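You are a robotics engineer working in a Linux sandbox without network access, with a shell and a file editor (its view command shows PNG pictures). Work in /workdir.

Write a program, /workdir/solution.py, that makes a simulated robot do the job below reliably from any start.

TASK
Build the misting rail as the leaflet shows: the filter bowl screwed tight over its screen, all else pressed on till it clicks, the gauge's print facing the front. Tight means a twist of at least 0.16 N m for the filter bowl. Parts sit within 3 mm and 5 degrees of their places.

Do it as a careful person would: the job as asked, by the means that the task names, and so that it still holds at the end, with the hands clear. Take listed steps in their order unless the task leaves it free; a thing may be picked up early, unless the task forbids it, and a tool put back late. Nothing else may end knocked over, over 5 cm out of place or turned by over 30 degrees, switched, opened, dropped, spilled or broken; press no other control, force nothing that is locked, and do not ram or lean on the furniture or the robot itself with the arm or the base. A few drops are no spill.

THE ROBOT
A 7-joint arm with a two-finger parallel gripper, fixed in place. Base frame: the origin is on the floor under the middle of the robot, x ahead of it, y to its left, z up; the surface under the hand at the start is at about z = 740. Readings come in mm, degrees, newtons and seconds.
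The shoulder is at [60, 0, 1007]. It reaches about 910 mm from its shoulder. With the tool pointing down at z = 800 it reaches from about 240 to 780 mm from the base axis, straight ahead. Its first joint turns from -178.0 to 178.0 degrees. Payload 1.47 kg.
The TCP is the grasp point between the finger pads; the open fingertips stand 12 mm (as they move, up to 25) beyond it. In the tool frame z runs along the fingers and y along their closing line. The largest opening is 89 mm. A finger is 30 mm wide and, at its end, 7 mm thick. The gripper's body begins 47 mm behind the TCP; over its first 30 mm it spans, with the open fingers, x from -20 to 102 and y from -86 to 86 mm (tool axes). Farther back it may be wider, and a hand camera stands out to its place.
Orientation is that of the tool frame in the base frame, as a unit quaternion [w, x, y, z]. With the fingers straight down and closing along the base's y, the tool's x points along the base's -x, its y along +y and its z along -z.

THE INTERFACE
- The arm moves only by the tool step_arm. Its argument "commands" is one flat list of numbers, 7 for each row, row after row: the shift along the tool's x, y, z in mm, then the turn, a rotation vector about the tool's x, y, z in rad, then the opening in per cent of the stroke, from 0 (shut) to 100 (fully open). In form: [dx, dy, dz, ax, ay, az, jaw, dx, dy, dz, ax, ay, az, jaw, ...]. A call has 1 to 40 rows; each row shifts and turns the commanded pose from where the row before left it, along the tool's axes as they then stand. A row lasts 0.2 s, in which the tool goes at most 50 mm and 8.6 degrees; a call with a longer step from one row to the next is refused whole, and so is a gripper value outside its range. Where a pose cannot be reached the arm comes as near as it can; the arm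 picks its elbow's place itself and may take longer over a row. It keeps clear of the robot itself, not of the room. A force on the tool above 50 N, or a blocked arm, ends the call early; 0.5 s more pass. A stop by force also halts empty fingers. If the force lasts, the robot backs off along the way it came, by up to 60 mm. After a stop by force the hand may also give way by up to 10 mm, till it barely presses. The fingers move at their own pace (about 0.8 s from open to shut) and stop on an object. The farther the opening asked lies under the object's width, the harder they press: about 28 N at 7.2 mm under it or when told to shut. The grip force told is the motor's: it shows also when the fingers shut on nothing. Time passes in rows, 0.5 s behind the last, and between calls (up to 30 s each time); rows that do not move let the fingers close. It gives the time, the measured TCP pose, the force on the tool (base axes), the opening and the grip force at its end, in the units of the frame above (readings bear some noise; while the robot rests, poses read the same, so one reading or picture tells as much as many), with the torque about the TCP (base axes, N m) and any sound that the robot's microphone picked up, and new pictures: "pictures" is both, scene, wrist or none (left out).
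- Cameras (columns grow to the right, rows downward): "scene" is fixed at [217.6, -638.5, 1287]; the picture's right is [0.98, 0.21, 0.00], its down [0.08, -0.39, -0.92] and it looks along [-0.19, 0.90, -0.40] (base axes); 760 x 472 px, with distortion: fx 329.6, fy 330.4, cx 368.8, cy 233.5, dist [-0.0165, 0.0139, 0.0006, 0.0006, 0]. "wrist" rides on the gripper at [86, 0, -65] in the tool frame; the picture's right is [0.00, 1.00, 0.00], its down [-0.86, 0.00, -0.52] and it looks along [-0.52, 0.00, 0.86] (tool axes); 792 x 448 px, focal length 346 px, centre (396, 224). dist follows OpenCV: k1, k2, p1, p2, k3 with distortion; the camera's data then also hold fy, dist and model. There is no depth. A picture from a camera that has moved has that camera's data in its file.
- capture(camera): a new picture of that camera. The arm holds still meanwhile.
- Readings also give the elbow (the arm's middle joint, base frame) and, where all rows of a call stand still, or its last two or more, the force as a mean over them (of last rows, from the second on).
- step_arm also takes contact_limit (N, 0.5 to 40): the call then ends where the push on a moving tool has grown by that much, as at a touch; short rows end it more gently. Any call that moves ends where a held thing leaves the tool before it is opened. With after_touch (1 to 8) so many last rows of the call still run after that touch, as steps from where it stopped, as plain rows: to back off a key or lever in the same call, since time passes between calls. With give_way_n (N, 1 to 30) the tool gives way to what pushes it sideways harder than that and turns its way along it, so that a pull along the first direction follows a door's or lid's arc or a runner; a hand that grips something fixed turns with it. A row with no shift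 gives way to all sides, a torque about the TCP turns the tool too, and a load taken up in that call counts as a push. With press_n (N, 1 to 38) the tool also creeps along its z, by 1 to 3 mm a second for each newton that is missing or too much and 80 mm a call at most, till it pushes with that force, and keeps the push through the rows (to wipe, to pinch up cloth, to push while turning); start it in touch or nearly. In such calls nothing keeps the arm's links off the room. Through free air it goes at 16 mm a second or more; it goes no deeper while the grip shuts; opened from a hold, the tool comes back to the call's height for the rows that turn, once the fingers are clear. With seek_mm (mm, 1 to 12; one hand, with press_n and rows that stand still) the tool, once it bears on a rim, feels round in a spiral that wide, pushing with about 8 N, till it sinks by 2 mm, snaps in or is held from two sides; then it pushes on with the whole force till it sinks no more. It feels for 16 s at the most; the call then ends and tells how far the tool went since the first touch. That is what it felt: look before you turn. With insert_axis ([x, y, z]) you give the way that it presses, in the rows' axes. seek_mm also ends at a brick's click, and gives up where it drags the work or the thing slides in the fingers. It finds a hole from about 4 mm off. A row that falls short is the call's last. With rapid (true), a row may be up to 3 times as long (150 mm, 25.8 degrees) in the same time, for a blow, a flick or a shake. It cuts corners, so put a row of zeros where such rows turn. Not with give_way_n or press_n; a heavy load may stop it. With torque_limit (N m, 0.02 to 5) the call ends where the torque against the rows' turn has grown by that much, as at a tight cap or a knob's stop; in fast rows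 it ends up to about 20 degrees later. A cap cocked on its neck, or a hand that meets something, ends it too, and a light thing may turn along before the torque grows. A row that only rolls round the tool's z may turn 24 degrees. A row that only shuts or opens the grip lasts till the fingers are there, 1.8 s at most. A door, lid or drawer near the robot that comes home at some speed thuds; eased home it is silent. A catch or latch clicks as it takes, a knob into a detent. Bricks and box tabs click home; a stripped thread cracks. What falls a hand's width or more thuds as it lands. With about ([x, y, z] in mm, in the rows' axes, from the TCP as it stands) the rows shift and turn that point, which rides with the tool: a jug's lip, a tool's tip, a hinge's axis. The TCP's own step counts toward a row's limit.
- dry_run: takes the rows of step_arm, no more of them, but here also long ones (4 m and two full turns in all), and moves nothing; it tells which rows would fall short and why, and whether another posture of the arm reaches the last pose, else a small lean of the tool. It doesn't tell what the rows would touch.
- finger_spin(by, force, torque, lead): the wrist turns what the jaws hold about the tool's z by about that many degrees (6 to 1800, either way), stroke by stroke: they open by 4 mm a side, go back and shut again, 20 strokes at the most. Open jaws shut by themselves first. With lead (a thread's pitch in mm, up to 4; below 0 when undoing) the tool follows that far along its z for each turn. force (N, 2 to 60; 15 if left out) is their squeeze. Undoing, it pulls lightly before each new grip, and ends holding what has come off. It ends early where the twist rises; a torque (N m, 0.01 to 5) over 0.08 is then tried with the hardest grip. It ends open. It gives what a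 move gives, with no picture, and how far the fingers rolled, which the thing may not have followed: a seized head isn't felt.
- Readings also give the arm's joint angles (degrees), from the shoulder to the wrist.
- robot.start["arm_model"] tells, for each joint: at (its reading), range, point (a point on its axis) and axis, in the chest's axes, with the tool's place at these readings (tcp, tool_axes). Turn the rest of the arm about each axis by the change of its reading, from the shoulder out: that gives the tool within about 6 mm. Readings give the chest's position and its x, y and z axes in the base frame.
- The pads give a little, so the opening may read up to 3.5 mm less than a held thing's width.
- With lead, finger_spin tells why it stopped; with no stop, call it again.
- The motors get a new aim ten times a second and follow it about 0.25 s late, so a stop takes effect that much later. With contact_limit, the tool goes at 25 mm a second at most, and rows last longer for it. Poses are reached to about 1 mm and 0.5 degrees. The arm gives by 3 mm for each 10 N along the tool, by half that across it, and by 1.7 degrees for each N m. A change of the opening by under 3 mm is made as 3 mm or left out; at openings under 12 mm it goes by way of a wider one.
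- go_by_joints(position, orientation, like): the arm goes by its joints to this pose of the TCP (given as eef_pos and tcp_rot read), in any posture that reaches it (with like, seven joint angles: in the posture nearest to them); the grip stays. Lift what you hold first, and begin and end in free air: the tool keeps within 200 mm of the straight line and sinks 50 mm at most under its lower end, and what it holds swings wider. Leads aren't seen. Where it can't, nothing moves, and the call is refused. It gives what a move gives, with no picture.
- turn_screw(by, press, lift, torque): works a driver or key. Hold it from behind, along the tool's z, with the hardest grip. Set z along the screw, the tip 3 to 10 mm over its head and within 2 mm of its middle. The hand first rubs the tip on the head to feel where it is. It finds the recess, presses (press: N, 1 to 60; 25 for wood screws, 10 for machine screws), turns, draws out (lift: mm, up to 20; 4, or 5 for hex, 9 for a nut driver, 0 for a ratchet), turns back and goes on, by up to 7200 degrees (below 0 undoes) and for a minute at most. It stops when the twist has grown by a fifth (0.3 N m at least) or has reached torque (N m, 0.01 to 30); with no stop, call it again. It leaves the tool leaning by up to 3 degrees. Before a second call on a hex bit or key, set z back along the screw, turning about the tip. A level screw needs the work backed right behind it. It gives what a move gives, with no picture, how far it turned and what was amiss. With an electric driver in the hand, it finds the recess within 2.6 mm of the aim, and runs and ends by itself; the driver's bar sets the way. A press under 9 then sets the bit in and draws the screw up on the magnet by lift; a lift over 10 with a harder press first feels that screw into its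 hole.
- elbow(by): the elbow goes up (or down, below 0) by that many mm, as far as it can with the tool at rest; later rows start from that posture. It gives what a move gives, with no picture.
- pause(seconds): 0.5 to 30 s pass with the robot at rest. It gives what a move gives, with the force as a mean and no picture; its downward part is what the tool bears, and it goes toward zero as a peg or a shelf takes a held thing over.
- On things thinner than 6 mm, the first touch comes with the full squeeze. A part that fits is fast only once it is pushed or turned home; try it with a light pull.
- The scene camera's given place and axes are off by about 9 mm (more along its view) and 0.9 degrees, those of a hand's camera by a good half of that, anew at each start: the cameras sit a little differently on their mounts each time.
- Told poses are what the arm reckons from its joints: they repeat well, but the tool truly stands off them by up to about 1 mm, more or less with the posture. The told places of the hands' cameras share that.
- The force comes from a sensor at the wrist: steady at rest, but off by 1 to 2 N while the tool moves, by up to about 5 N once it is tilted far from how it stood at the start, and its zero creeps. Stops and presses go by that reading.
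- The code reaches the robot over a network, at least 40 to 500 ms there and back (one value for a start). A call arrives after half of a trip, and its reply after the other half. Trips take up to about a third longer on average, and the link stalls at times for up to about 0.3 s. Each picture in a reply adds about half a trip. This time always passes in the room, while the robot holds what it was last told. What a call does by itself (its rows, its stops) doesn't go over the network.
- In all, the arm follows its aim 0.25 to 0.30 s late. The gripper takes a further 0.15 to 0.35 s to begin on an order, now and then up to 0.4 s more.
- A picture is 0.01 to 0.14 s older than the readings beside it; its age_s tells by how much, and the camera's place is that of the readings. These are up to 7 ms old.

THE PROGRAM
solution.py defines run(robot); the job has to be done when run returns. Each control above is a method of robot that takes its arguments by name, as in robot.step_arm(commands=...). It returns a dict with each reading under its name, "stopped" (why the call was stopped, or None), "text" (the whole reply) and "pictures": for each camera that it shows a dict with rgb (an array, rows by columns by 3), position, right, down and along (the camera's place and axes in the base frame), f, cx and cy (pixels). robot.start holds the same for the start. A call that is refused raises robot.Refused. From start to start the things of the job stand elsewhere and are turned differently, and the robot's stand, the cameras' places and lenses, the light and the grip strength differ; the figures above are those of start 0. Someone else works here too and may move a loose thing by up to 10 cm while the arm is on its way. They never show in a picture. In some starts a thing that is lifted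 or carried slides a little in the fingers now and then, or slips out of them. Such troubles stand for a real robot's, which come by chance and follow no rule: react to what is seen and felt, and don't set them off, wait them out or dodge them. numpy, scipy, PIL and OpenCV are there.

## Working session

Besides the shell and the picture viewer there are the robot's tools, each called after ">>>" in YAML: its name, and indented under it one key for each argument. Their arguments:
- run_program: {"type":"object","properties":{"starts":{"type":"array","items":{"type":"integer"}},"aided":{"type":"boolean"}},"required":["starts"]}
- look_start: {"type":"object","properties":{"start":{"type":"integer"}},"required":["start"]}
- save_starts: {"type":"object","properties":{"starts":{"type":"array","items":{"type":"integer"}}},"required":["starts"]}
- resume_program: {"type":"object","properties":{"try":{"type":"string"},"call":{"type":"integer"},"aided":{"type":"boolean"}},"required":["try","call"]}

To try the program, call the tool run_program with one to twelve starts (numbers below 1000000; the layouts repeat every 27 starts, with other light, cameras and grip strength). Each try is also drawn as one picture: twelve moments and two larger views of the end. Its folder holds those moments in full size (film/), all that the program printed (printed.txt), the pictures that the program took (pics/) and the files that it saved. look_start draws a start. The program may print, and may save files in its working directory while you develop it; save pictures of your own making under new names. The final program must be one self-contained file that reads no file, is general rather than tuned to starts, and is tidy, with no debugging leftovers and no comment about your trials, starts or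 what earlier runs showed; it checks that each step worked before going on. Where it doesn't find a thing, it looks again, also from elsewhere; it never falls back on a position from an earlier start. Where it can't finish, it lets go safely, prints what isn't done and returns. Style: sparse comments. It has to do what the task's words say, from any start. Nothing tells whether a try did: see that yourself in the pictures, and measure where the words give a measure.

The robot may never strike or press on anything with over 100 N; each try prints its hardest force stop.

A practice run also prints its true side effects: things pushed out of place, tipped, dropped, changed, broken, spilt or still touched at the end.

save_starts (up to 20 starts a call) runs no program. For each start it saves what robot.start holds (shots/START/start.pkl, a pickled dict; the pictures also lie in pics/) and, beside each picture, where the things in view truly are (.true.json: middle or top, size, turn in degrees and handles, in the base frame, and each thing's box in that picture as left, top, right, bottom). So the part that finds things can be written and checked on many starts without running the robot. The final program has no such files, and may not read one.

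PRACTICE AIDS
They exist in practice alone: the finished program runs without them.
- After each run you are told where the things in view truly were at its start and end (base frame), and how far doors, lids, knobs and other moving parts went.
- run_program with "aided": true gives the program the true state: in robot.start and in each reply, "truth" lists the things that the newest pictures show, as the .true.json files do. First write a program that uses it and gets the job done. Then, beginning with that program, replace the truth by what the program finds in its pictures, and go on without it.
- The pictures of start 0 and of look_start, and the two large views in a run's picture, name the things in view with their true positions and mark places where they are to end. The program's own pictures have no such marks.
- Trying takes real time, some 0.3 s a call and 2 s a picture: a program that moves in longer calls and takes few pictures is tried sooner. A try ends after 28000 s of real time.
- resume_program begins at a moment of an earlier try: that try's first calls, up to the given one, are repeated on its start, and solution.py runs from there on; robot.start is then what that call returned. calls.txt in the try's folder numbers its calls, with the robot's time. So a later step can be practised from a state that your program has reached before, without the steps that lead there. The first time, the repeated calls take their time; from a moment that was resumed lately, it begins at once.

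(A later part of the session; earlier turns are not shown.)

```bash
cd /workdir && cat src/3_finding.py src/5_grasps.py
```

```text
# How steeply a part's axis rises when it has tipped over onto two of its rims.
TIPPED = {'valve wheel': 27.0, 'pressure gauge': 36.0, 'orange nozzle': -44.0, 'blue nozzle': -44.0}


class Ground:
    """Views merged into maps of a level plane."""

    CELL, REACH = 3.0, 960.0

    def __init__(self, views, height, screens=()):
        line = np.arange(-self.REACH, self.REACH, self.CELL)
        self.points = np.stack([*np.meshgrid(line, line, indexing='ij'), np.full((len(line),) * 2, height)], -1)
        flat = self.points.reshape(-1, 3)
        inside = np.flatnonzero((norm(flat[:, :2]) < self.REACH) & (norm(flat[:, :2]) > 240))
        self.lookups, count = [], np.zeros(len(flat))
        for view in views:
            pixels = view.project(flat[inside])
            near = ((pixels > 0) & (pixels < view.size)).all(1) & (norm(flat[inside] - view.pose()[0]) < 800)
            cells, pixels = inside[near], pixels[near]
            shown = view.shows(flat[cells]) & (view.pick(silhouette(view, screens), pixels) == 0)
            self.lookups.append((view, np.int32(cells[shown]), np.int16(np.rint(pixels[shown]))))
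            count[cells[shown]] += 1
        self.count = count.reshape(self.points.shape[:2])

    def merged(self, name):
        total = np.zeros(self.count.size, np.float32)
        for view, cells, pixels in self.lookups:
            total[cells] += view.sample(name, pixels)
        return total.reshape(self.count.shape) / np.maximum(self.count, 1)

    def blobs(self, level, size, least, most):
        """The middles of the strongest blobs of about that size."""
        spread = size / self.CELL / 3
        response = cv2.GaussianBlur(level, (0, 0), spread) - cv2.GaussianBlur(level, (0, 0), 2.5 * spread)
        peaks = (response == ndimage.maximum_filter(response, 5)) & (response > least)
        return self.points[peaks][np.argsort(-response[peaks])[:most]]


def silhouette(view, blocks):
    mask = np.zeros(view.size[::-1], np.uint8)
    pos, rot = view.pose()
    for block in blocks:
        corners = block.corners()
        points = np.vstack([np.linspace(a, b, 6) for a, b in itertools.combinations(corners, 2)])
        points = points[(points - pos) @ rot[:, 2] > 30]
        if len(points) > 2:
            cv2.fillConvexPoly(mask, cv2.convexHull(np.int32(view.project(points))), 1)
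    return mask


def agreement(views, leaflet):
    """How well the views agree on what is printed on the leaflet's face (0 to 1)."""
    across, up = np.meshgrid(np.arange(-200.0, 200.0, 4.0), np.arange(10.0, 290.0, 4.0))
    points = leaflet.origin + np.stack([across, 0 * up, up], -1) @ leaflet.rot.T
    prints = []
    for view in views:
        grey = view.sample('smooth', view.project(points)).mean(2)
        detail = np.tanh((cv2.GaussianBlur(grey, (0, 0), 1.5) - cv2.GaussianBlur(grey, (0, 0), 5)) / 4)
        prints.append((detail * view.shows(points)).ravel())
    prints, pairs = np.array(prints), np.triu_indices(len(views), 1)
    product, power = prints @ prints.T, (prints * prints) @ (prints != 0).T
    return product[pairs].sum() / (np.sqrt(power * power.T)[pairs].sum() + 1e-6)


def find_leaflets(views):
    """The standing leaflets, from printed features that two views share."""
    sift, features, points = cv2.SIFT_create(contrastThreshold=0.02), [], [np.zeros((0, 3))]
    for view in views:
        keys, codes = sift.detectAndCompute(np.uint8(np.clip(view.map('smooth').mean(2), 0, 255)), None)
        if len(keys) > 2:
            features.append((view.pose()[0], unit(view.rays(np.array([k.pt for k in keys]))), codes))
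    for (a, rays_a, codes_a), (b, rays_b, codes_b) in itertools.combinations(features, 2):
        if not 60 < norm(a - b) < 330:
            continue
        pairs = np.array([(m.queryIdx, m.trainIdx) for m, n in cv2.BFMatcher().knnMatch(codes_a, codes_b, k=2)
                          if m.distance < 0.75 * n.distance], int).reshape(-1, 2)
        ray_a, ray_b = rays_a[pairs[:, 0]], rays_b[pairs[:, 1]]
        across = np.cross(ray_a, ray_b)
        square = (across * across).sum(1) + 1e-9
        on_a = a + ray_a * ((np.cross(b - a, ray_b) * across).sum(1) / square)[:, None]
        on_b = b + ray_b * ((np.cross(b - a, ray_a) * across).sum(1) / square)[:, None]
        points.append((on_a + on_b)[(norm(on_a - on_b) < 8) & (square > 0.02)] / 2)
    points = np.vstack(points)
    points = points[(points[:, 2] > BENCH + 10) & (points[:, 2] < BENCH + 280) & (norm(points[:, :2]) < 1250)]
    points = np.unique(np.round(points / 8), axis=0) * 8

    leaflets = []
    while len(points) > 25 and len(leaflets) < 3:
        best = (0,)
        for yaw in range(0, 360, 2):
            rot = turn(yaw * UP) @ turn([-27.0, 0.0, 0.0])
            local = (points - BENCH * UP) @ rot
            votes, xs, ys = np.histogram2d(local[:, 0], local[:, 1], (np.arange(-1300, 1300, 20), np.arange(200, 1300, 4)))
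            votes = cv2.boxFilter(votes, -1, (5, 21), normalize=False, borderType=cv2.BORDER_CONSTANT)
            i, j = np.unravel_index(votes.argmax(), votes.shape)
            if votes[i, j] > best[0]:
                best = votes[i, j], rot, local, (abs(local[:, 0] - xs[i] - 10) < 215) & (abs(local[:, 1] - ys[j] - 2) < 12)
        if best[0] < 25:
            break
        _, rot, local, on = best
        slope = np.polyfit(local[on, 0], local[on, 1], 1)[0]
        rot = turn(np.degrees(slope) / rot[2, 2] * UP) @ rot
        local = (points - BENCH * UP) @ rot
        left, right = np.percentile(local[on, 0], (0.5, 99.5))
        half = 210 + max(420 - (right - left), 0) / 2
        face = np.median(local[on, 1])
        origin = BENCH * UP + rot @ [(left + right) / 2, face, -face * rot[2, 1] / rot[2, 2]]
        leaflet = Block(origin, rot, (-half, -3, 0), (half, 12, 300))
        stand = Block(origin, turn(bearing(rot[:, 0]) * UP), (-half, 50, 0), (half, 195, 100))
        large = np.ptp(points[on, 2]) > 70 and right - left > 150
        if large and agreement(views, leaflet) > (0.55 if leaflets else 0.3):
            leaflets.append((leaflet, stand))
        points = points[leaflet.distance(points) > 40]
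    return [block for pair in leaflets for block in pair]


def find_rail(views, leaflets):
    """The manifold, roughly: a dark head with a row of brass specks."""
    ground = Ground(views, RAIL_TOP + 7, leaflets)
    yaws, along = np.arange(0.0, 360.0, 1.5), np.array(STATIONS[1:]) - STATIONS[0]
    along = np.r_[along, along - 21]
    best = (0.0,)
    for head in ground.blobs(ground.merged('odd') * ground.merged('dark'), 26, 0.03, 25):
        spots = head + heading(yaws)[:, None] * along[:, None]
        total, count = np.zeros(spots.shape[:2]), np.full(spots.shape[:2], 0.5)
        for view in views:
            shown = view.shows(spots)
            total += shown * view.sample('speck', view.project(spots))
            count += shown
        mean = total / count
        merit = np.sqrt((mean[:, :6] - mean[:, 6:]).clip(0)).mean(1) ** 2
        if merit.max() > best[0]:
            best = merit.max(), head, yaws[merit.argmax()]
    if best[0] < 0.2:
        return None
    return Rail(*(best[1] - STATIONS[0] * heading(best[2]))[:2], best[2])


def align_rail(views, rail, marks, reach, calibrate=False):
    """Refines the manifold's pose from the parts that stand on it, and the camera's mounting if asked."""
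    camera, marks = views[0].camera, [mark.within(rail.origin, rail.rot) for mark in marks]
    spread = np.array([8, 8, 3] + ([6, 6, 6, 0.8, 0.8, 0.8] if calibrate else []))
    pose, mount, x = rail.pose, camera.mount, np.zeros(len(spread))

    def model(x):
        origin, rot = np.array([*(pose[:2] + x[:2]), RAIL_TOP]), turn((pose[2] + x[2]) * UP)
        return [mark.carried(origin, rot) for mark in marks], mount + (x[3:] if calibrate else 0)

    def errors(x):
        parts, eye = model(x)
        return np.concatenate([merit * (view.project(parts[i].middle, eye) - pixel)
                               for view, i, pixel, merit in sights] + [0.3 * x / spread])

    for search in (reach, 4):
        sights = []
        for view, (i, part) in itertools.product(views, enumerate(model(0 * x)[0])):
            merit, shift = match(view, part, search)
            if merit and merit > 0.3:
                sights.append((view, i, view.project(part.middle) + shift, merit))
        if len(sights) < len(spread) or len({sight[1] for sight in sights}) < 3:
            return None
        x = least_squares(errors, 0 * x, loss='soft_l1', f_scale=3.0).x
        x = least_squares(errors, x, loss='cauchy', f_scale=0.7).x
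        pose, mount = pose + x[:3], model(x)[1]
        camera.mount = mount
    x = fit(views, model, spread, (3, 2, 1.5))
    camera.mount = model(x)[1]
    return Rail(*(pose + x[:3]))


def nearest_views(views, part, screens, count=4):
    points = np.linspace(part.foot, part.foot + part.axis * part.shape.length, 4) + 4 * UP
    ranked = sorted(views, key=lambda view: norm(view.pose()[0] - part.middle))
    return list(itertools.islice((v for v in ranked if v.shows(points, 20).all()
                                  and unhidden(v, points, screens).mean() > 0.7), count))


def rate(views, part, screens=(), slack=1.5):
    merits = [match(view, part, slack, screens)[0] for view in views]
    merits = [merit for merit in merits if merit is not None]
    return np.mean(merits) if merits else 0.0


def rests(kind, spot, unusual):
    """The ways in which a part may rest; the kit comes in the usual ones."""
    upright = [resting(kind, spot, UP)]
    lying = [resting(kind, spot, heading(yaw)) for yaw in np.arange(0.0, 360.0, 10 if 'riser' in kind else 20)]
    if unusual:
        overturned = [resting(kind, spot, -UP)] if SHAPES[kind].radius > 15 else []
        tipped = [resting(kind, spot, turn(TIPPED[kind] * np.cross(part.axis, UP)) @ part.axis)
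                  for part in lying if kind in TIPPED]
        return upright + lying + overturned + tipped
    return lying if 'nozzle' in kind else upright + lying if 'bowl' in kind else [] if 'riser' in kind else upright


def propped(views, part, seen_in):
    """The part lifted and tilted, as where it lies on something, while it looks the same in one of the views."""
    ray = unit(seen_in.pose()[0] - part.middle)
    across = unit(np.cross(part.axis, ray))
    guesses = [part.nudged(lift * ray / ray[2], tilt * across)
               for lift in (0, 6, 12, 20, 28, 36) for tilt in (-40, -24, -12, 0, 12, 24, 40)]
    start = max(guesses, key=lambda guess: rate(views, guess, slack=3))

    def model(x):
        return [start.nudged(x[:3], x[3:])], None
    return model(fit(views, model, (5, 5, 5, 10, 10, 10), (5, 4, 3, 2)))[0][0]


def best_rest(views, poses, reach, screens, anyhow=False):
    """The pose that fits the views best once it is shifted and refined, and its merit."""
    tries = []
    for view, pose in itertools.product(views[:2], poses):
        merit, shift = match(view, pose, reach)
        if merit and merit > 0.22:
            tries.append((merit, slid(view, pose, shift), view))
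    tries = sorted(tries, key=lambda t: -t[0])[:12]
    likeliest = sorted((part for _, part, _ in tries), key=lambda part: -rate(views, part, slack=2.5))[:3]
    likeliest += [part.nudged(0.0, 180 * UP) for part in likeliest[:1] if abs(part.axis[2]) < 0.1]
    found = [settle(views, part, reaches=(4, 3, 2)) for part in likeliest]
    rated = [(rate(views, part, screens), part) for part in found]
    if anyhow and len(views) > 1:
        found = [propped(views, part, view) for merit, part, view in tries[:4] if merit > 0.36]
        rated += [(rate(views, part, screens) - 0.05, part.nudged(max(BENCH - part.lowest, 0) * UP))
                  for part in found if part.lowest > BENCH - 5]
    return max(rated, key=lambda f: f[0], default=(0.0, None))


def find_strip(views, blocks):
    ground = Ground(views, PEG_FOOT, blocks)
    wood = cv2.morphologyEx(np.uint8(ground.merged('wood') > 0.3), cv2.MORPH_CLOSE, np.ones((7, 7)))
    labels, count = ndimage.label(cv2.morphologyEx(wood, cv2.MORPH_OPEN, np.ones((3, 3))))
    strips = []
    for label in range(1, count + 1):
        centre, (long, wide), yaw = cv2.minAreaRect(np.float32(ground.points[labels == label, :2]))
        if abs(max(long, wide) - 182) < 22 and abs(min(long, wide) - 52) < 16:
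            strips.append(Strip(centre, yaw + 90 * (wide > long)))
    return min(strips, key=lambda strip: norm(strip.board.origin), default=None)


def lone_spots(views, blocks, unusual):
    """Where something small and without colour may lie."""
    ground, spots = Ground(views, BENCH + 12, blocks), []
    tinted, wood = ground.merged('tinted'), unusual * ground.merged('wood')
    plain = np.maximum(ground.merged('plain'), wood)
    for spot in ground.blobs(ground.merged('odd') * (1 - wood) * (ground.count >= min(2, len(views))), 22, 0.06, 60):
        away = norm(ground.points - spot)
        around = (away > 30) & (away < 55) & (ground.count > 0)
        if around.any() and plain[around].mean() > 0.5 and (tinted - wood)[away < 10].mean() < 0.5:
            spots.append(spot)
    return spots


def find_parts(views, kinds, centre, radius, blocks, known, pegs, unusual):
    """Candidates (merit, part) of these kinds that stand apart from what is known."""
    screens, whole = blocks + known, Ground(views, BENCH + 12)
    risers = [resting(kind, peg, UP, PEG_FOOT) for peg in pegs for kind in kinds if 'riser' in kind]
    found = [best_rest(nearest_views(views, riser, screens), [riser], 12, screens) for riser in risers]
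    spots = {}
    for kind in kinds:
        colour = next((c for c in ('red', 'orange', 'blue') if c in SHAPES[kind].colours), None)
        if colour not in spots:
            spots[colour] = (whole.blobs(whole.merged(colour), 22, 0.06, 30) if colour
                             else lone_spots(views, blocks, unusual))
        for spot in spots[colour]:
            taken = any(solid.distance(spot + 9 * unusual * UP) < 4 for solid in screens)
            poses = [] if taken or norm(spot - centre) > radius else rests(kind, spot, unusual)
            if poses:
                nearest = nearest_views(views, poses[0], screens)
                found.append(best_rest(nearest, poses, 6 + 0.35 * SHAPES[kind].length, screens, unusual))
    return [(merit, part) for merit, part in found
            if part and all(solid.distance(part.middle) > 3 for solid in screens)]


class Clutter:
    """Whatever else stands about: the space, up from the bench, that no view shows to be empty."""

    CELL, REACH, LEVELS = 8.0, 1000.0, 15

    def __init__(self, views, known):
        line = np.arange(-self.REACH, self.REACH, self.CELL)
        cells = np.stack([*np.meshgrid(line, line, indexing='ij'), np.full((len(line),) * 2, BENCH)], -1)
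        standing = (norm(cells[..., :2]) > 400) & (norm(cells[..., :2]) < self.REACH - 50)
        filled = np.zeros((*standing.shape, self.LEVELS + 3), bool)
        for level in range(1, self.LEVELS):
            points = cells[standing] + level * self.CELL * UP
            odd, count = np.zeros(len(points)), np.zeros(len(points))
            for view in views:
                shown = np.flatnonzero(view.shows(points) & (norm(points - view.pose()[0]) < 800))
                odd[shown] += view.sample('thing', view.project(points[shown]))
                count[shown] += 1
            solid = (odd >= 3) & (odd > 0.85 * count)
            solid[solid] = np.min([thing.distance(points[solid]) for thing in known], 0) > 16
            filled[standing, level:level + 3] |= solid[:, None]
            standing[standing.copy()] = solid
            standing = ndimage.binary_dilation(standing, np.ones((3, 3)))
        self.field = ndimage.distance_transform_edt(~filled) * self.CELL - self.CELL / 2

    def distance(self, points):
        at = (points - [-self.REACH, -self.REACH, BENCH]) / self.CELL
        inside = np.clip(at, 0, np.array(self.field.shape) - 1)
        field = ndimage.map_coordinates(self.field, inside.reshape(-1, 3).T, order=1)
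        return np.hypot(field.reshape(points.shape[:-1]).clip(0), norm(at - inside) * self.CELL)


def read_dial(views, gauge):
    """The gauge turned so that its x runs along the print, from the needle and the scale's ticks."""
    angles = np.arange(0.0, 360.0, 0.5)
    needle, ticks = np.zeros(len(angles)), np.zeros(len(angles))
    for view in views:
        def ring(radii):
            points = gauge.foot + (radii[:, None, None] * heading(angles) + 30 * UP) @ gauge.rot.T
            return view.interpolate('tone', view.project(points)).mean(0)
        needle += ring(np.arange(4.0, 11.5, 0.5))[:, 1]
        ticks -= ring(np.arange(13.8, 16.3, 0.4))[:, 0]
    needle = ndimage.gaussian_filter1d(needle - np.median(needle), 4, mode='wrap')
    ticks = ndimage.gaussian_filter1d(ticks, 2, mode='wrap') - ndimage.gaussian_filter1d(ticks, 16, mode='wrap')
    if needle.max() < 0.08:
        raise Trouble("the gauge's print cannot be made out")
    scale = sum(np.roll(ticks, round(-2 * tick)) for tick in np.arange(-45, 226, 22.5))
    near = np.abs(wrap(angles + 225 - angles[needle.argmax()])) < 10
    return Part(gauge.kind, gauge.foot, gauge.rot @ turn(angles[near][scale[near].argmax()] * UP))


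def sight(view, part, reach, screens):
    """The part near its expected place in a close view, and how well it fits there."""
    spins = (0,) if abs(part.axis[2]) > 0.9 else (0, -12, 12, -25, 25, 180, 168, 192)
    return best_rest([view], [part.nudged(0.0, spin * UP) for spin in spins], reach, screens)


def sight_held(view, held):
    """The part in the fingers, given and told in the tool frame.

    A picture tells little along the line of sight, so the part is only moved across it
    unless it has plainly slid or tipped.
    """
    part, closing = held.carried(view.tool_pos, view.tool_rot), view.tool_rot[:, 1]
    ray = unit(part.middle - view.pose()[0])
    ways = np.array([closing, np.cross(closing, ray), ray])

    def refined(start, spread):
        def moved(x):
            return start.nudged(x[:3] @ ways, x[3] * closing)
        return moved(fit([view], lambda x: ([moved(x)], None), spread, (2.5, 2, 1.5)))

    def worth(guess):
        change = np.abs([*ways @ (guess.middle - part.middle), norm(turn_between(part.rot, guess.rot))])
        return rate([view], guess) - change @ [0.02, 0.005, 0.008, 0.25 / part.shape.length]

    def shifted(start, reach):
        return slid(view, start, match(view, start, reach)[1], ways[:2])

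    steady = refined(shifted(part, 2), (1, 1, 1e-3, 1e-3))
    slips = [shifted(part.nudged(depth * ray, tip * closing), 10)
             for depth in (-4, 0, 4, 8) for tip in (-36, -24, -12, 0, 12, 24, 36)]
    slipped = max((refined(guess, (1, 1, 1, 2)) for guess in sorted(slips, key=worth)[-3:]), key=worth)
    best = slipped if worth(slipped) > worth(steady) + 0.05 else steady
    return (best if rate([view], best) > 0.33 else part).within(view.tool_pos, view.tool_rot)


ROLLS = turn(np.arange(0.0, 360.0, 10.0)[:, None] * UP)
SPARE = 12.0
LIFT = 45.0


class Hold:
    """A way to have a part in the fingers; part is given in the tool frame."""

    def __init__(self, part, width, cost=0.0):
        self.part, self.width, self.cost = part, width, cost
        self.skew = abs(part.axis[1]) > 0.3
        self.lean = np.degrees(np.arctan2(part.axis[0], -part.axis[2]))

    def tool_pose(self, part, roll=np.eye(3)):
        rot = part.rot @ roll @ self.part.rot.T
        return part.foot - rot @ self.part.foot, rot


@functools.cache
def holds(kind):
    """For each lean the firmest hold, and shallower ones that keep the fingers off the bench."""
    shape = SHAPES[kind]
    width, low, high = shape.grip
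    tip, found = fingertip(width), []
    corners = np.array([[-15, 0, tip], [15, 0, tip]])
    spots = np.array([(x, 0, tip - depth) for x in range(-14, 15) for depth in range(-14, 28)])
    for lean in range(-180, 180, 15):
        rot = turn([0.0, 180.0 - lean, 0.0])
        axis, side = rot[:, 2], rot[:, 0] * np.sign(rot[2, 0])
        feet = spots - axis * (low + high) / 2
        line = feet[:, None] + np.linspace(low, high, 21)[:, None] * axis
        inside = np.minimum(15 - np.abs(line[..., 0]), np.minimum(tip - line[..., 2], line[..., 2] - tip + 34))
        contact = np.clip(inside / 4, 0, 1).mean(1) * (high - low)
        cost = 12 / np.maximum(contact, 0.1) + norm(spots - [0, 0, tip - 10]) / 20
        top = feet[:, 2] + min(z * axis[2] - r * abs(axis[0]) for r, z in shape.profile)
        cost[(top < -38) | (contact < 4)] = np.inf
        along, across = ((corners - feet[:, None]) @ direction for direction in (axis, side))
        past_end = -along.min(1) if axis[2] < 0 else along.max(1) - shape.length
        past_side = across.max(1) - shape.radius
        picks = set()
        for end_room, side_room in itertools.product((-99, 2.5), (-99, 2.5, 6)):
            allowed = np.where((past_end <= -end_room) & (past_side <= -side_room), cost, np.inf)
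            if np.isfinite(allowed.min()):
                picks.add(allowed.argmin())
        found += [Hold(Part(kind, feet[i], rot), width, cost[i]) for i in sorted(picks)]
    return found + ([] if 'riser' in kind else skew_holds(kind))


def skew_holds(kind):
    """Holds across the ends or corners of a lying part, good only to fetch it nearer."""
    shape, found = SHAPES[kind], []
    for lean, skew in itertools.product(range(-45, 61, 15), np.arange(22.5, 360, 22.5)):
        level, up = turn([0.0, -lean, 0.0])[:, 0], -turn([0.0, -lean, 0.0])[:, 2]
        along, across, _ = heading(skew)
        axis = along * level + [0, across, 0]
        width = shape.length * abs(across) + 2 * shape.radius * abs(along)
        corner = np.array([-15 * np.sign(lean), 0, fingertip(min(width, 2 * shape.radius))])
        rise = min(shape.radius - 2.5, 12)
        reach = np.clip(rise / np.tan(np.radians(max(abs(lean), 1))), 0, 30) - rise * np.tan(np.radians(abs(lean)))
        middle = corner + rise * up + np.sign(lean) * reach / 2 * level
        if skew != 180:
            part = Part(kind, middle - axis * shape.length / 2, np.column_stack([np.cross(up, axis), up, axis]))
            found.append(Hold(part, width, 5 if abs(along) < 0.1 or abs(across) < 0.5 else 7))
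    return found


def touch_hold(kind, lean, x, cost, spin=0.0):
    """The shut fingers on a point, which meets their end x mm from its middle."""
    return Hold(Part(kind, [x, 0, fingertip(0)], turn([0.0, 180.0 - lean, 0.0]) @ turn(spin * UP)), 0.0, cost)


def way_out(rot):
    """The most upward direction in which open fingers slide off a part."""
    closing = rot[..., 1]
    return unit(UP - closing * closing[..., 2:])


def crowding(gap, blocked):
    return np.where(gap > 1, 4 * (np.maximum(14 - gap, 0) / 12) ** 2, blocked)


def grasp_costs(kin, part, ways, obstacles, rolls=ROLLS):
    """For each hold and roll about the part's axis: a cost, and the posture just above the grasp.

    obstacles are pairs of a solid and the cost of being blocked by it.
    """
    poses = [hold.tool_pose(part, rolls) for hold in ways]
    hands = [hand_spheres(hold.width + SPARE, hold.width) for hold in ways]
    centres, radii = np.concatenate([placed(hand, *pose) for hand, pose in zip(hands, poses)]), hands[0][:, 3]
    pos, rot = (np.concatenate(column) for column in zip(*poses))
    floor = (centres[..., 2] - radii - np.minimum(radii / 4, 8)).min(1) - BENCH
    sideways = np.repeat([0.03 if hold.skew else 0.5 for hold in ways], len(rolls))
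    left = np.flatnonzero((floor > 1.5) & (np.abs(rot[:, 2, 1]) < sideways))
    cost, above = np.full(len(pos), np.inf), np.zeros((len(pos), 7))
    joints, cost[left] = kin.solve(pos[left], rot[left])
    joints, left = joints[np.isfinite(cost[left])], left[np.isfinite(cost[left])]
    if len(left):
        out = way_out(rot[left])
        above[left], strain = kin.solve(pos[left] + LIFT * out, rot[left], joints)
        cost[left] = np.maximum(cost[left], strain)
        links, link_radii = kin.spheres(joints, hands[0][:0])
        cost[left[(links[..., 2] - link_radii).min(1) < BENCH + 10]] = np.inf
        for solid, blocked in obstacles:
            gaps = [clearance(centres[left] + rise * out[:, None], radii, [solid], 14)
                    for rise in np.linspace(0, LIFT, 4)]
            cost[left] += crowding(np.min([*gaps, clearance(links, link_radii + 6, [solid], 14)], 0), blocked)
    return cost.reshape(len(ways), -1), above.reshape(len(ways), -1, 7)


def fitting_cost(hold):
    """What counts against fitting a part in this hold; the bowl is screwed on straight from above."""
    if hold.skew or abs(hold.lean) > (3 if 'bowl' in hold.part.kind else 100):
        return np.inf
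    return abs(hold.lean) / 45 + 3 * (hold.lean < -25) + 6 * (hold.lean < -50)
```

```bash
cd /workdir && cat src/4_arm.py; cat dev/ed.py dev/x3.py dev/x1.py dev/debug.py dev/sum.py
```

```text
CAMERA_AT = np.array([86.0, 0.0, -65.0])
STROKE = 88.8
# How far the first joint may turn towards the mast behind the arm.
MAST = 104.0


def tool_frame(yaw, lean=0.0):
    """Fingers down with the camera on the side of yaw; lean swings the fingers to that side."""
    return np.column_stack([heading(yaw), heading(yaw - 90), -UP]) @ turn([0.0, lean, 0.0])


def hand_spheres(opening, width=None):
    """Spheres (x, y, z, radius) around the hand, while it goes from an opening to a width."""
    tip, half = fingertip(opening if width is None else width), opening / 2
    spheres = [(-44, 0, -108, 29), (92, 0, -81, 31), (55, 0, -110, 20), (0, 0, -72, 31), (0, 0, -195, 54)]
    for side in (-1, 1):
        spheres += [(x, side * (half + y), tip, 0) for x in (-15, 15) for y in (0, 7)]
        spheres += [(x, side * (half + 3.5), tip - 3.5, 3.5) for x in (-11.5, -4, 4, 11.5)]
        spheres += [(x * (15.5 - r), side * (half + r), tip - back, r)
                    for back, r in ((11, 4.5), (21, 6), (33, 7.5)) for x in (-1, 0, 1)]
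        spheres += [(x, side * (half + 13), tip - 49, 13) for x in (-5, 5)]
        spheres += [(0, side * (44 + 0.27 * opening), tip - 70, 22), (0, side * 28, -72, 31),
                    (0, side * 22, -108, 38), (0, side * 12, -150, 47)]
    return np.array(spheres, float)


def part_spheres(part):
    spheres = []
    for r, low, high in part.shape.bulk:
        inset = min(0.6 * r, (high - low) / 2)
        for z in np.linspace(low + inset, high - inset, int((high - low) / 12) + 2):
            spheres.append((*(part.foot + z * part.axis), np.hypot(r, inset)))
    return np.array(spheres)


def placed(spheres, pos, rot):
    return pos[:, None] + spheres[:, :3] @ rot.transpose(0, 2, 1)


def clearance(centres, radii, solids, cap=40.0):
    """The least gap from each set of spheres to the solids."""
    least = np.full(len(centres), cap)
    if len(centres):
        middle = centres.mean(0)
        spread = norm(centres - middle).max(0) + radii
        for solid in solids:
            near = solid.distance(middle) < spread + cap
            if near.any():
                least = np.minimum(least, (solid.distance(centres[:, near]) - radii[near]).min(1))
    return least


class Kinematics:
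    """The arm's model, for many postures at once."""

    def __init__(self, start):
        model, chest = start['arm_model'], np.array(start['chest position'])
        self.zero, self.limits = np.array(model['at']), np.array(model['range'])
        self.points, self.axes = np.array(model['point']) + chest, unit(np.array(model['axis']))
        self.tcp, self.tool = np.array(model['tcp']) + chest, np.array(model['tool_axes']).T
        self.shoulder = self.points[1]

    def forward(self, joints):
        """The tool's place and frame, and each joint's place and axis."""
        rot, shift = np.tile(np.eye(3), (len(joints), 1, 1)), np.zeros((len(joints), 3))
        points, axes = [], []
        for angle, point, axis in zip(np.radians(joints - self.zero).T, self.points, self.axes):
            points.append(rot @ point + shift)
            axes.append(rot @ axis)
            cross = np.cross(np.eye(3), axis)
            angle = angle[:, None, None]
            rot = rot @ (np.eye(3) + np.sin(angle) * cross + (1 - np.cos(angle)) * (cross @ cross))
            shift = points[-1] - rot @ point
        return rot @ self.tcp + shift, rot @ self.tool, np.stack(points, 1), np.stack(axes, 1)

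    def natural(self, pos, rot):
        """Elbow-up postures from which to look for these poses."""
        joints = np.tile([0.0, 15, 0, 95, 0, 70, 0], (len(pos), 1))
        around = bearing(pos - 200 * rot[:, :, 2] - self.shoulder)
        joints[:, 0], joints[:, 2] = np.minimum(around, MAST), np.maximum(around - MAST, 0)
        left = self.forward(joints)[1].transpose(0, 2, 1) @ rot
        joints[:, 6] = np.degrees(np.arctan2(left[:, 1, 0] - left[:, 0, 1], left[:, 0, 0] + left[:, 1, 1]))
        return joints

    def solve(self, pos, rot, near=None):
        """Postures for the poses, and what each costs in comfort (inf if out of reach)."""
        joints = self.natural(pos, rot) if near is None else np.array(np.broadcast_to(near, (len(pos), 7)))
        solved, busy = np.zeros(len(pos), bool), np.arange(len(pos))
        for _ in range(30):
            if not len(busy):
                break
            at, facing, points, axes = self.forward(joints[busy])
            error = np.hstack([(pos[busy] - at) / 300,
                               Rotation.from_matrix(rot[busy] @ facing.transpose(0, 2, 1)).as_rotvec()])
            slope = np.concatenate([np.cross(axes, at[:, None] - points) / 300, axes], 2)
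            slope[joints[busy, 0] >= MAST, 0] = 0
            step = (slope @ np.linalg.solve(slope.transpose(0, 2, 1) @ slope + 5e-4 * np.eye(6),
                                            error[..., None]))[..., 0]
            step *= np.minimum(1, 0.35 / np.maximum(np.abs(step).max(1), 1e-9))[:, None]
            joints[busy] = np.clip(joints[busy] + np.degrees(step), *self.limits.T)
            joints[:, 0] = np.minimum(joints[:, 0], MAST)
            done = norm(error) < 5e-4
            solved[busy[done]] = True
            busy = busy[~done]
        wrist = self.forward(joints)[2][:, 5] - self.shoulder
        room = np.minimum(joints - self.limits[:, 0], self.limits[:, 1] - joints).min(1)
        solved &= (room > 6) & (norm(wrist) < 645) & (norm(wrist[:, :2]) > 140)
        solved &= (norm((pos - self.shoulder)[:, :2]) > 220) & (joints[:, 5] < 117)
        cost = (np.maximum(30 - room, 0) / 12 + np.maximum(norm(wrist) - 615, 0) / 20
                + (joints[:, 4] / 75) ** 2 + (joints[:, 2] / 60) ** 2 + np.maximum(joints[:, 5] - 100, 0) / 10)
        return joints, np.where(solved, cost, np.inf)

    def spheres(self, joints, hand):
        """Centres and radii of spheres around the forearm, the wrist and the hand."""
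        pos, rot, points, axes = self.forward(joints)
        wrist, across = points[:, 5], axes[:, 5]
        back = axes[:, 4] * np.sign(((points[:, 3] - wrist) * axes[:, 4]).sum(1))[:, None]
        links = [(wrist + side * across, 48) for side in (-70, -25, 25, 70)]
        links += [(wrist + up * back + side * across, 52) for up in (70, 140) for side in (-45, 45)]
        links += [(wrist + 230 * back, 65), (points[:, 3], 80), (pos - 247 * rot[:, :, 2], 54)]
        centres = np.concatenate([placed(hand, pos, rot), np.stack([at for at, _ in links], 1)], 1)
        return centres, np.r_[hand[:, 3], [radius for _, radius in links]]

    def gaps(self, joints, hand, solids):
        """The least gap from the arm and the given hand spheres to the solids and the bench."""
        centres, radii = self.spheres(joints, hand)
        return np.minimum(clearance(centres, radii, solids), (centres[..., 2] - radii).min(1) - BENCH)

    def reach_down(self, height):
        """How far from the shoulder the tool can point straight down at this height."""
        radii = np.arange(500.0, 800.0, 2.0)
        pos = [*self.shoulder[:2], height] + radii[:, None] * heading(0.0)
        return radii[np.isfinite(self.solve(pos, np.tile(tool_frame(0.0), (len(pos), 1, 1)))[1])].max()

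    def radius(self, points):
        return norm((points - self.shoulder)[..., :2])


class Arm:
    """Moves the robot and keeps its latest readings; held is the gripped part in the tool frame."""

    def __init__(self, robot):
        self.robot, self.kin, self.camera = robot, Kinematics(robot.start), Camera()
        self.held, self.held_width, self.clicks = None, 0.0, 0
        self.note(robot.start)
        self.jaw = min(100.0, 100 * self.opening / STROKE)

    def note(self, reply):
        self.pos, self.rot = np.array(reply['eef_pos'], float), quaternion_frame(reply['tcp_rot'])
        self.joints, self.opening = np.array(reply['joint angles'], float), reply['gripper_width']
        self.force = np.array(reply.get('mean force', reply['ft_force']), float)
        self.clicks += any(word in str(reply.get('heard')) for word in ('snap', 'click'))
        if self.held and self.opening < self.held_width - 6:
            kind, self.held = self.held.kind, None
            raise Trouble(f'the {kind} left the fingers', self.pos)
        return reply

    def call(self, control, **arguments):
        try:
            return self.note(getattr(self.robot, control)(**arguments))
        except self.robot.Refused as refusal:
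            raise Trouble(f'{control} was refused: {refusal}') from None

    def check(self, reply):
        if reply['stopped']:
            self.rest()
            raise Trouble(reply['stopped'])

    def send(self, rows, **options):
        return self.call('step_arm', commands=[float(value) for row in rows for value in (*row, self.jaw)], **options)

    def rest(self, rows=2, **options):
        return self.send(np.zeros((rows, 6)), **options)

    def look(self):
        return View(self.rest(pictures='wrist'), self.camera)

    def open(self, opening):
        self.held, self.jaw = None, float(np.clip(100 * opening / STROKE, 0, 100))
        if abs(opening - self.opening) > 1.5:
            self.rest(1)
            self.rest()

    def shut(self):
        self.open(0.0)

    def rows_to(self, pos, rot, stride):
        shift, spin = pos - self.pos, turn_between(self.rot, rot)
        count = int(min(36, max(norm(shift) / stride, norm(spin) / 6) + 1))
        return [(*(shift @ self.rot @ turn(spin * i / count) / count), *np.radians(spin / count))
                for i in range(count)]

    def glide(self, pos, rot=None, stride=15.0):
        """Goes straight to the pose through free air."""
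        rows = self.rows_to(pos, self.rot if rot is None else rot, stride)
        self.check(self.send(rows + [np.zeros(6)] * 3))

    def home_in(self, pos, rot):
        """Glides to the pose and takes out what error is left."""
        for _ in range(3):
            self.glide(pos, rot)
            if norm(pos - self.pos) < 0.3:
                break

    def feel(self, pos, limit=4.0, stride=4.0):
        """Goes towards pos and stops at a touch; tells whether there was one."""
        reply = self.send(self.rows_to(pos, self.rot, stride), contact_limit=limit)
        self.rest()
        return bool(reply['stopped'])

    def nudge(self, shift):
        self.send([(*(shift @ self.rot), 0, 0, 0), np.zeros(6), np.zeros(6)])

    def hemmed_in(self, way, zero):
        """Whether something stops the tool within a few mm when it goes that way."""
        for steps in range(1, 4):
            self.nudge(1.2 * way)
            stopped = (zero - self.force) @ way > 2
            if stopped:
                break
        self.nudge(-1.2 * steps * way)
        return stopped

    def bear(self, force, zero, until=lambda: False):
        """Goes up or down, giving way sideways, till the tool bears down with that force."""
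        for _ in range(25):
            push = self.force - zero
            if until() or (abs(push[2] - force) < 1.2 and norm(push[:2]) < 2.5):
                break
            self.nudge(np.clip([0.35, 0.35, 0.8] * (push - force * UP), (-2.5, -2.5, -3), (2.5, 2.5, 10)))

    def spheres(self):
        hand = hand_spheres(self.opening)
        return np.vstack([hand, part_spheres(self.held)]) if self.held else hand

    def raised(self, joints):
        """Postures above this one, some of them drawn in as well."""
        pos, rot = self.kin.forward(joints[None])[:2]
        inward = -heading(bearing(pos[0] - self.kin.shoulder))
        moves = np.array([up * UP + back * inward for up, back in
                          ((40, 0), (90, 0), (160, 0), (50, 50), (110, 70), (190, 110), (290, 180), (290, 40))])
        found, cost = self.kin.solve(pos + moves, np.repeat(rot, len(moves), 0), joints)
        return list(found[np.isfinite(cost)])

    def route(self, goal, solids):
        """Postures to pass so that turning the joints evenly keeps clear of everything."""
        spheres, stops = self.spheres(), [self.joints, goal]
        ends = self.kin.forward(np.array(stops))[0]
        end_gaps = self.kin.gaps(np.array(stops), spheres, solids)
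        firsts, lasts = self.raised(self.joints), self.raised(goal)
        stops += firsts + lasts

        @functools.cache
        def is_clear(first, last, widening):
            """The gap asked for widens with the distance from the route's ends."""
            a, b = stops[first], stops[last]
            path = np.linspace(a, b, int(np.abs((b - a) * [2, 2, 1, 2, 1, 1, 0.6]).max() / 2) + 3)
            away = norm(self.kin.forward(path)[0][:, None] - ends)
            needed = (np.minimum(0.6 * end_gaps, end_gaps - 1) + widening * away).min(1)
            return (self.kin.gaps(path, spheres, solids) >= np.minimum(needed, 10 + 40 * widening)).all()

        outs = [()] + [(i,) for i in range(2, 2 + len(firsts))]
        ins = [()] + [(i,) for i in range(2 + len(firsts), len(stops))]
        ways = [(0, *a, *b, 1) for a in outs for b in ins]
        ways.sort(key=lambda way: sum(10 + norm(stops[i] - stops[j]) for i, j in zip(way, way[1:])))
        for widening, way in itertools.product((0.3, 0.1), ways):
            if all(is_clear(*leg, widening) for leg in zip(way, way[1:])):
                return [stops[i] for i in way[1:]]
        raise Trouble('no clear way for the arm')

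    def stages(self, start, goal, halvings=3):
        """The postures on the way to the goal, in halves where the tool would stray far from a line."""
        joints = np.linspace(start, goal, 15)
        path = self.kin.forward(joints)[0]
        stray = norm(path - np.linspace(path[0], path[-1], 15)).max()
        if halvings and (stray > 120 or path[:, 2].min() < min(path[0, 2], path[-1, 2]) - 25):
            return self.stages(start, joints[7], halvings - 1) + self.stages(joints[7], goal, halvings - 1)
        return [joints]

    def swing(self, goal):
        for joints in self.stages(self.joints, goal):
            path, rots = self.kin.forward(joints)[:2]
            orientation = np.roll(Rotation.from_matrix(rots[-1]).as_quat(), 1)
            try:
                self.check(self.note(self.robot.go_by_joints(
                    position=path[-1].tolist(), orientation=orientation.tolist(), like=joints[-1].tolist())))
            except self.robot.Refused:
                for pos, rot in zip(path[2::2], rots[2::2]):
                    self.glide(pos, rot, stride=30)
            if norm(self.pos - path[-1]) > 20:
                raise Trouble('the arm fell short')

    def travel(self, goal, solids):
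        for stop in self.route(goal, solids):
            self.swing(stop)

    def viewpoints(self, target, distance, solids):
        """Postures from which the camera sees the target, their comfort costs and their tool frames."""
        rots = np.array([tool_frame(yaw, lean) for yaw in range(0, 360, 15) for lean in (-20, 0, 20, 40, 60)])
        sight = rots @ turn([0.0, -24.0, 0.0])[:, 2]
        pos = target - distance * sight - rots @ CAMERA_AT
        joints, cost = self.kin.solve(pos, rots)
        cost[self.kin.gaps(joints, self.spheres(), solids) < 20] = np.inf
        line = target - sight[:, None] * np.arange(50, distance, 10.0)[:, None]
        cost += 3 * (clearance(line, np.full(line.shape[1], 14.0), solids) < 0)
        good = np.isfinite(cost)
        return joints[good], cost[good], rots[good], sight[good]
def sub(p, old, new):
    p='/workdir/'+p; s=open(p).read(); assert s.count(old)==1, (p, old, s.count(old)); open(p,'w').write(s.replace(old,new))
def between(p, a, b, new):
    p='/workdir/'+p; s=open(p).read(); i=s.index(a); j=s.index(b,i) if b else len(s); open(p,'w').write(s[:i]+new+s[j:])
S,V,F,A,G,B,J,D='src/1_shapes.py src/2_vision.py src/3_finding.py src/4_arm.py src/5_grasps.py src/6_bench.py src/7_job.py dev/debug.py'.split()


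_DONE = set(); _DROP = [None]; _rise = Job.rise; _ns = Job.next_step
def _release(a, rng, kick):
    a.jaw = 100 * (a.opening + 5) / STROKE
    kind, a.held = a.held.kind, None
    a.robot.step_arm(commands=[0, 0, 0, 0, 0, 0, a.jaw] * 2 + [*(np.r_[rng.normal(0, kick, 2), 8] @ a.rot), 0, 0, 0, a.jaw] * 2); a.rest(6)
    raise Trouble(f'TEST dropped the {kind}', a.pos)
def _dr(self):
    a = self.arm
    if a.held and _DROP[0] is not None:
        rng, _DROP[0] = _DROP[0], None
        a.glide(a.pos + rng.uniform(18, 45) * UP, stride=8); _release(a, rng, 7)
    _rise(self)
Job.rise = _dr
def _n3(self):
    b, a = self.bench, self.arm; kind = STEPS[b.done][0]
    if b.done == 0: _DONE.clear(); _DROP[0] = None
    if b.done in _DONE or a.held or b.missing() or not 4 <= b.done <= 9: return _ns(self)
    _DONE.add(b.done); rng = np.random.default_rng(int(abs(b.rail.pose[0]) * 100) + b.done)
    if b.done in (5, 6, 9):
        _DROP[0] = rng; return _ns(self)
    part = self.find(kind)
    for _ in range(3000):
        base = b.strip.board if rng.random() < .5 else b.rail.plate
        c = base.origin + base.rot @ [rng.uniform(-80, 80), rng.choice([-1, 1]) * (base.high[1] + SHAPES[kind].radius + rng.uniform(1, 4)), 0]
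        q = resting(kind, c, heading(bearing(base.rot[:, 0]) + rng.choice([0, 180]))); sp = part_spheres(q)
        if clearance(sp[None, :, :3], sp[:, 3] * .85, b.solids(part))[0] > 0 and self.kin.radius(c) < 640:
            q = q.nudged((base.high[2] + base.origin[2] - BENCH) * UP)
            pl = b.plan(part, q)
            if pl and pl[3] is None: break
    hold, stop = self.take(part, q)
    q = self.carry(hold, q); self.aim(q, 0); _say('TEST lays', _fmt(q)); _release(a, rng, 0)
Job.next_step = _n3
_n4 = Job.next_step
def _n5(self):
    b = self.bench
    if b.done == 5 and any('short' in p.kind and p.axis[2] < .9 for p in b.loose): _DONE.add(5)
    return _n4(self)
Job.next_step = _n5

_hi = Arm.hemmed_in
def _h(self, way, zero):
    p = self.pos; fs = []
    _nd = self.nudge
    def nd(s): _nd(s); fs.append(round(float((zero - self.force) @ way), 1))
    self.nudge = nd; r = _hi(self, way, zero); del self.nudge
    _say('   hemmed', r, fs); return r
Arm.hemmed_in = _h
_sd0 = Job.seat_held
def _sd1(self, seat, clear):
    z = _sd0(self, seat, clear); _say('  height', round(self.height_over(seat), 1)); self.caught(z); return z
Job.seat_held = _sd1
_ph0 = Job.press_home
Job.press_home = lambda self, zero, force, depth: _ph0(self, zero, 8 if force == 30 else force, depth)


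import pickle as _pk, time as _tm, traceback as _tb
np.set_printoptions(precision=1, suppress=True, linewidth=200)
_LOG, _J = [], []
_F = open('log.txt', 'w')
def _say(*a): print(f"[{_J[0].arm.clock:.0f}]", *a, flush=True, file=_F)
import builtins as _bi
def print(*a, **k):
    _bi.print(*a, **k)
    if 'file' not in k: _bi.print('>>>', *a, file=_F, flush=True)
def _fmt(x):
    if isinstance(x, Part): return f"{x.kind}@{x.foot.round(1)}" + ('' if x.axis[2] > .9999 else f"/{x.axis.round(2).tolist()}")
    if isinstance(x, Hold): return f"hold({'skew ' if x.skew else ''}{x.lean:.0f},w{x.width:.0f},c{x.cost:.1f})"
    if isinstance(x, (tuple, list)): return '(' + ' '.join(_fmt(y) for y in x) + ')'
    if isinstance(x, np.ndarray): return str(x.round(1)) if x.ndim == 1 and len(x) < 4 else '.'
    if isinstance(x, (float, np.floating)): return f"{x:.2f}"
    return str(x) if isinstance(x, (int, str, bool, np.bool_)) or x is None else '.'
_note = Arm.note
def _n(self, reply):
    self.clock = reply['clock']
    if _J and (reply.get('heard') or (reply.get('stopped') and 'changed by as much' not in reply['stopped'])): _say('   !', reply.get('heard'), reply.get('stopped'))
    if _J and self.held and reply['gripper_width'] < self.held_width - 6:
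        _say('  LOST', self.held.kind, 'from', self.pos, 'at', np.array(reply['eef_pos']), [f.name for f in _tb.extract_stack()[-8:-1]], reply['text'][-300:].replace('\n', ' | '))
    return _note(self, reply)
Arm.note = _n
_rest = Arm.rest
def _r(self, rows=2, **o):
    reply = _rest(self, rows, **o)
    if o.get('pictures'):
        e = {k: v for k, v in reply.items() if k != 'text'}; e['pictures'] = {'wrist': dict(reply['pictures']['wrist'])}
        e['pictures']['wrist']['rgb'] = cv2.imencode('.png', reply['pictures']['wrist']['rgb'])[1]
        h = self.held; b = _J[0].bench
        e['dev'] = dict(held=h and (h.kind, h.foot, h.rot), mount=self.camera.mount.copy(), bench=self.camera.bench, done=b.done, rail=b.rail and b.rail.pose,
                        loose=[(p.kind, p.foot, p.rot) for p in b.loose], who=[f.name for f in _tb.extract_stack()[-7:-1]])
        _LOG.append(e); self.npic = len(_LOG) - 1
        if h and reply.get('truth'):
            w = h.carried(self.pos, self.rot); T = reply['truth']; T = T['things'] if isinstance(T, dict) else T
            T = [t for t in T if t['name'] == h.kind]
            if T:
                t = min(T, key=lambda t: norm(np.array(t['centre']) - w.middle)); d = np.array(t['centre']) - w.middle
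                _say(f"  TRUTH #{self.npic} {h.kind} d(tool) {d @ self.rot} dz {d[2]:.1f} tilt {t['tilt']} (thought {np.degrees(np.arccos(np.clip(w.axis[2], -1, 1))):.0f}) lean {Hold(h, 0).lean:.0f}")
    return reply
Arm.rest = _r
def _trace(cls, name, args=True, after=None):
    f = getattr(cls, name) if cls else globals()[name]
    def g(*a, **k):
        t = _tm.process_time(); r = f(*a, **k); t = _tm.process_time() - t
        _say(name, _fmt(a[1:] if cls else a) if args else '', '->', _fmt(r), after(*a) if after else '', f"{t:.0f}s" if t > 2 else ''); return r
    setattr(cls, name, g) if cls else globals().__setitem__(name, g)
_trace(Job, 'survey', after=lambda j: f"rail {j.bench.rail.pose} mount {j.arm.camera.mount} lf {len(j.bench.leaflets)//2} spots {len(j.bench.spots)} missing {j.bench.missing()}")
_trace(Bench, 'plan'); _trace(Bench, 'plan_drag'); _trace(Job, 'touch'); _trace(Bench, 'plan_slide'); _trace(Job, 'locate_rail', after=lambda j: j.bench.rail.pose)
_trace(Bench, 'adopt', False, after=lambda b, *a: b.missing()); _trace(Job, 'examine', after=lambda *a: f'#{_J[0].arm.npic}')
_trace(None, 'sight', False, after=lambda *a: f"#{_J[0].arm.npic}")
_sh = sight_held
def sight_held(view, held):
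    r = _sh(view, held)
    _say(f"  held #{_J[0].arm.npic} m{rate([view], r.carried(view.tool_pos, view.tool_rot)):.2f} dmid(tool) {r.middle - held.middle} tip {Hold(r, 0).lean - Hold(held, 0).lean:.1f}"); return r
_rd = read_dial
def read_dial(views, g):
    r = _rd(views, g); _say(f"  dial {bearing(r.rot[:, 0]):.1f} (was {bearing(g.rot[:, 0]):.1f})"); return r
_trace(Job, 'sight_support', False); _trace(Job, 'press_on_top', False); _trace(Job, 'screw_tight', False, after=lambda j, *a: j.arm.pos[2] - LIFT)
_trace(Job, 'set_down', False, after=lambda j, *a: _fmt(j.bench.loose[-1]))
_shut = Arm.shut
def _s(self): _shut(self); _say('  shut', self.opening)
Arm.shut = _s
_feel = Arm.feel
def _f(self, pos, *a, **k):
    r = _feel(self, pos, *a, **k)
    if r or norm(self.pos - pos) > 1.5 or self.held: _say('  feel', r, 'left', self.pos - pos, 'F', self.force)
    return r
Arm.feel = _f
_bear = Arm.bear
def _b(self, force, zero, *a):
    p, t = self.pos, self.clock; _bear(self, force, zero, *a)
    _say(f'  bear {force}: moved', self.pos - p, 'F', self.force - zero, f'{self.clock - t:.0f}s')
Arm.bear = _b
_trace(Job, 'caught', False, after=lambda j, *a: f"z {j.arm.held.carried(j.arm.pos, j.arm.rot).foot[2]:.1f}"); _trace(Job, 'put_back')
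_seat = Job.seat_held
def _sd(self, seat, *a):
    r = _seat(self, seat, *a); self.aimed = seat; return r
Job.seat_held = _sd
_lg = Job.let_go
def _l(self, zero):
    a = self.arm; _bear(a, .5, zero)
    if getattr(self, 'aimed', None) and a.held:
        d = a.held.carried(a.pos, a.rot).foot - self.aimed.foot; lv = np.cross(a.rot[:, 1], UP)
        _say(f"  LANDED {a.held.kind} lean {Hold(a.held, 0).lean:.0f} err x {d @ lv:.1f} y {d @ a.rot[:, 1]:.1f} z {d[2]:.1f}"); self.aimed = None
    _lg(self, zero)
Job.let_go = _l
_call = Arm.call
def _c(self, control, **a):
    z = self.pos[2]; r = _call(self, control, **a)
    if control == 'finger_spin': _say('  spin', a, f'z {z:.1f} -> {self.pos[2]:.1f}', {k: v for k, v in r.items() if k not in ('text', 'joint angles', 'chest axes', 'chest position', 'elbow', 'eef_pos', 'tcp_rot', 'truth', 'pictures', 'clock')})
    return r
Arm.call = _c
_ph = Job.press_home
def _p(self, zero, force, depth):
    _say(f'  press from depth allowance {depth:.1f}'); return _ph(self, zero, force, depth)
Job.press_home = _p
_gl = Arm.glide
def _g(self, pos, rot=None, stride=15.0):
    return _gl(self, pos, rot, stride)
Arm.glide = _g
_init = Job.__init__
class _R:
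    def __init__(s, robot): s._r = robot; s.n = 0
    def __getattr__(s, name):
        f = getattr(s._r, name)
        if name in ('start', 'Refused'): return f
        def g(**k):
            s.n += 1
            if s.n > 2500: raise KeyboardInterrupt
            try: return f(**k)
            except s._r.Refused as e:
                _say('  refusal', name, str(e)[:300], _J[0].arm.joints, np.array(k.get('like', 0))); raise
        return g
def _i(self, robot): _init(self, _R(robot)); _J[:] = [self]; _LOG.clear()
Job.__init__ = _i
_run = run
def run(robot):
    try: _run(robot)
    except BaseException: print(_tb.format_exc())
    finally:
        _pk.dump(_LOG, open('L.pkl', 'wb')); _say('END done', _J[0].bench.done, 'cpu', round(_tm.process_time()))
import sys,re,glob
import numpy as np
for d in sorted(glob.glob(f'/workdir/runs/{sys.argv[1]}_start*'),key=lambda d:int(d.split('start')[1])):
    L=open(d+'/log.txt').read().splitlines(); print('==',d.split('/')[-1],L[-1], 'refusals',sum('refusal' in l for l in L),'setdowns',sum('set_down' in l[:20] for l in L))
    for i,l in enumerate(L):
        show='>>> S' in l or 'LOST' in l or 'press_on_top ' in l[:25] or 'Error' in l or ('caught' in l and 'False' in l) or 'plan_slide' in l or (' ! ' in l and 'snap None' not in l and 'torque asked' not in l and 'click None' not in l)
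        m=re.search(r'TRUTH.*d\(tool\) \[(.*)\] dz .* tilt (\d+) \(thought (\d+)',l)
        if m and (np.linalg.norm(np.array(m[1].split(),float))>2.8 or abs(int(m[2])-int(m[3]))>3): show=True; l+=L[i+1][6:]
        m=re.search(r'held #.*dmid\(tool\) \[(.*)\] tip (.*)',l)
        if m and (np.linalg.norm(np.array(m[1].split(),float))>2.8 or abs(float(m[2]))>3): show=True
        if show: print('  ',l[:int(sys.argv[2]) if len(sys.argv)>2 else 170])
```

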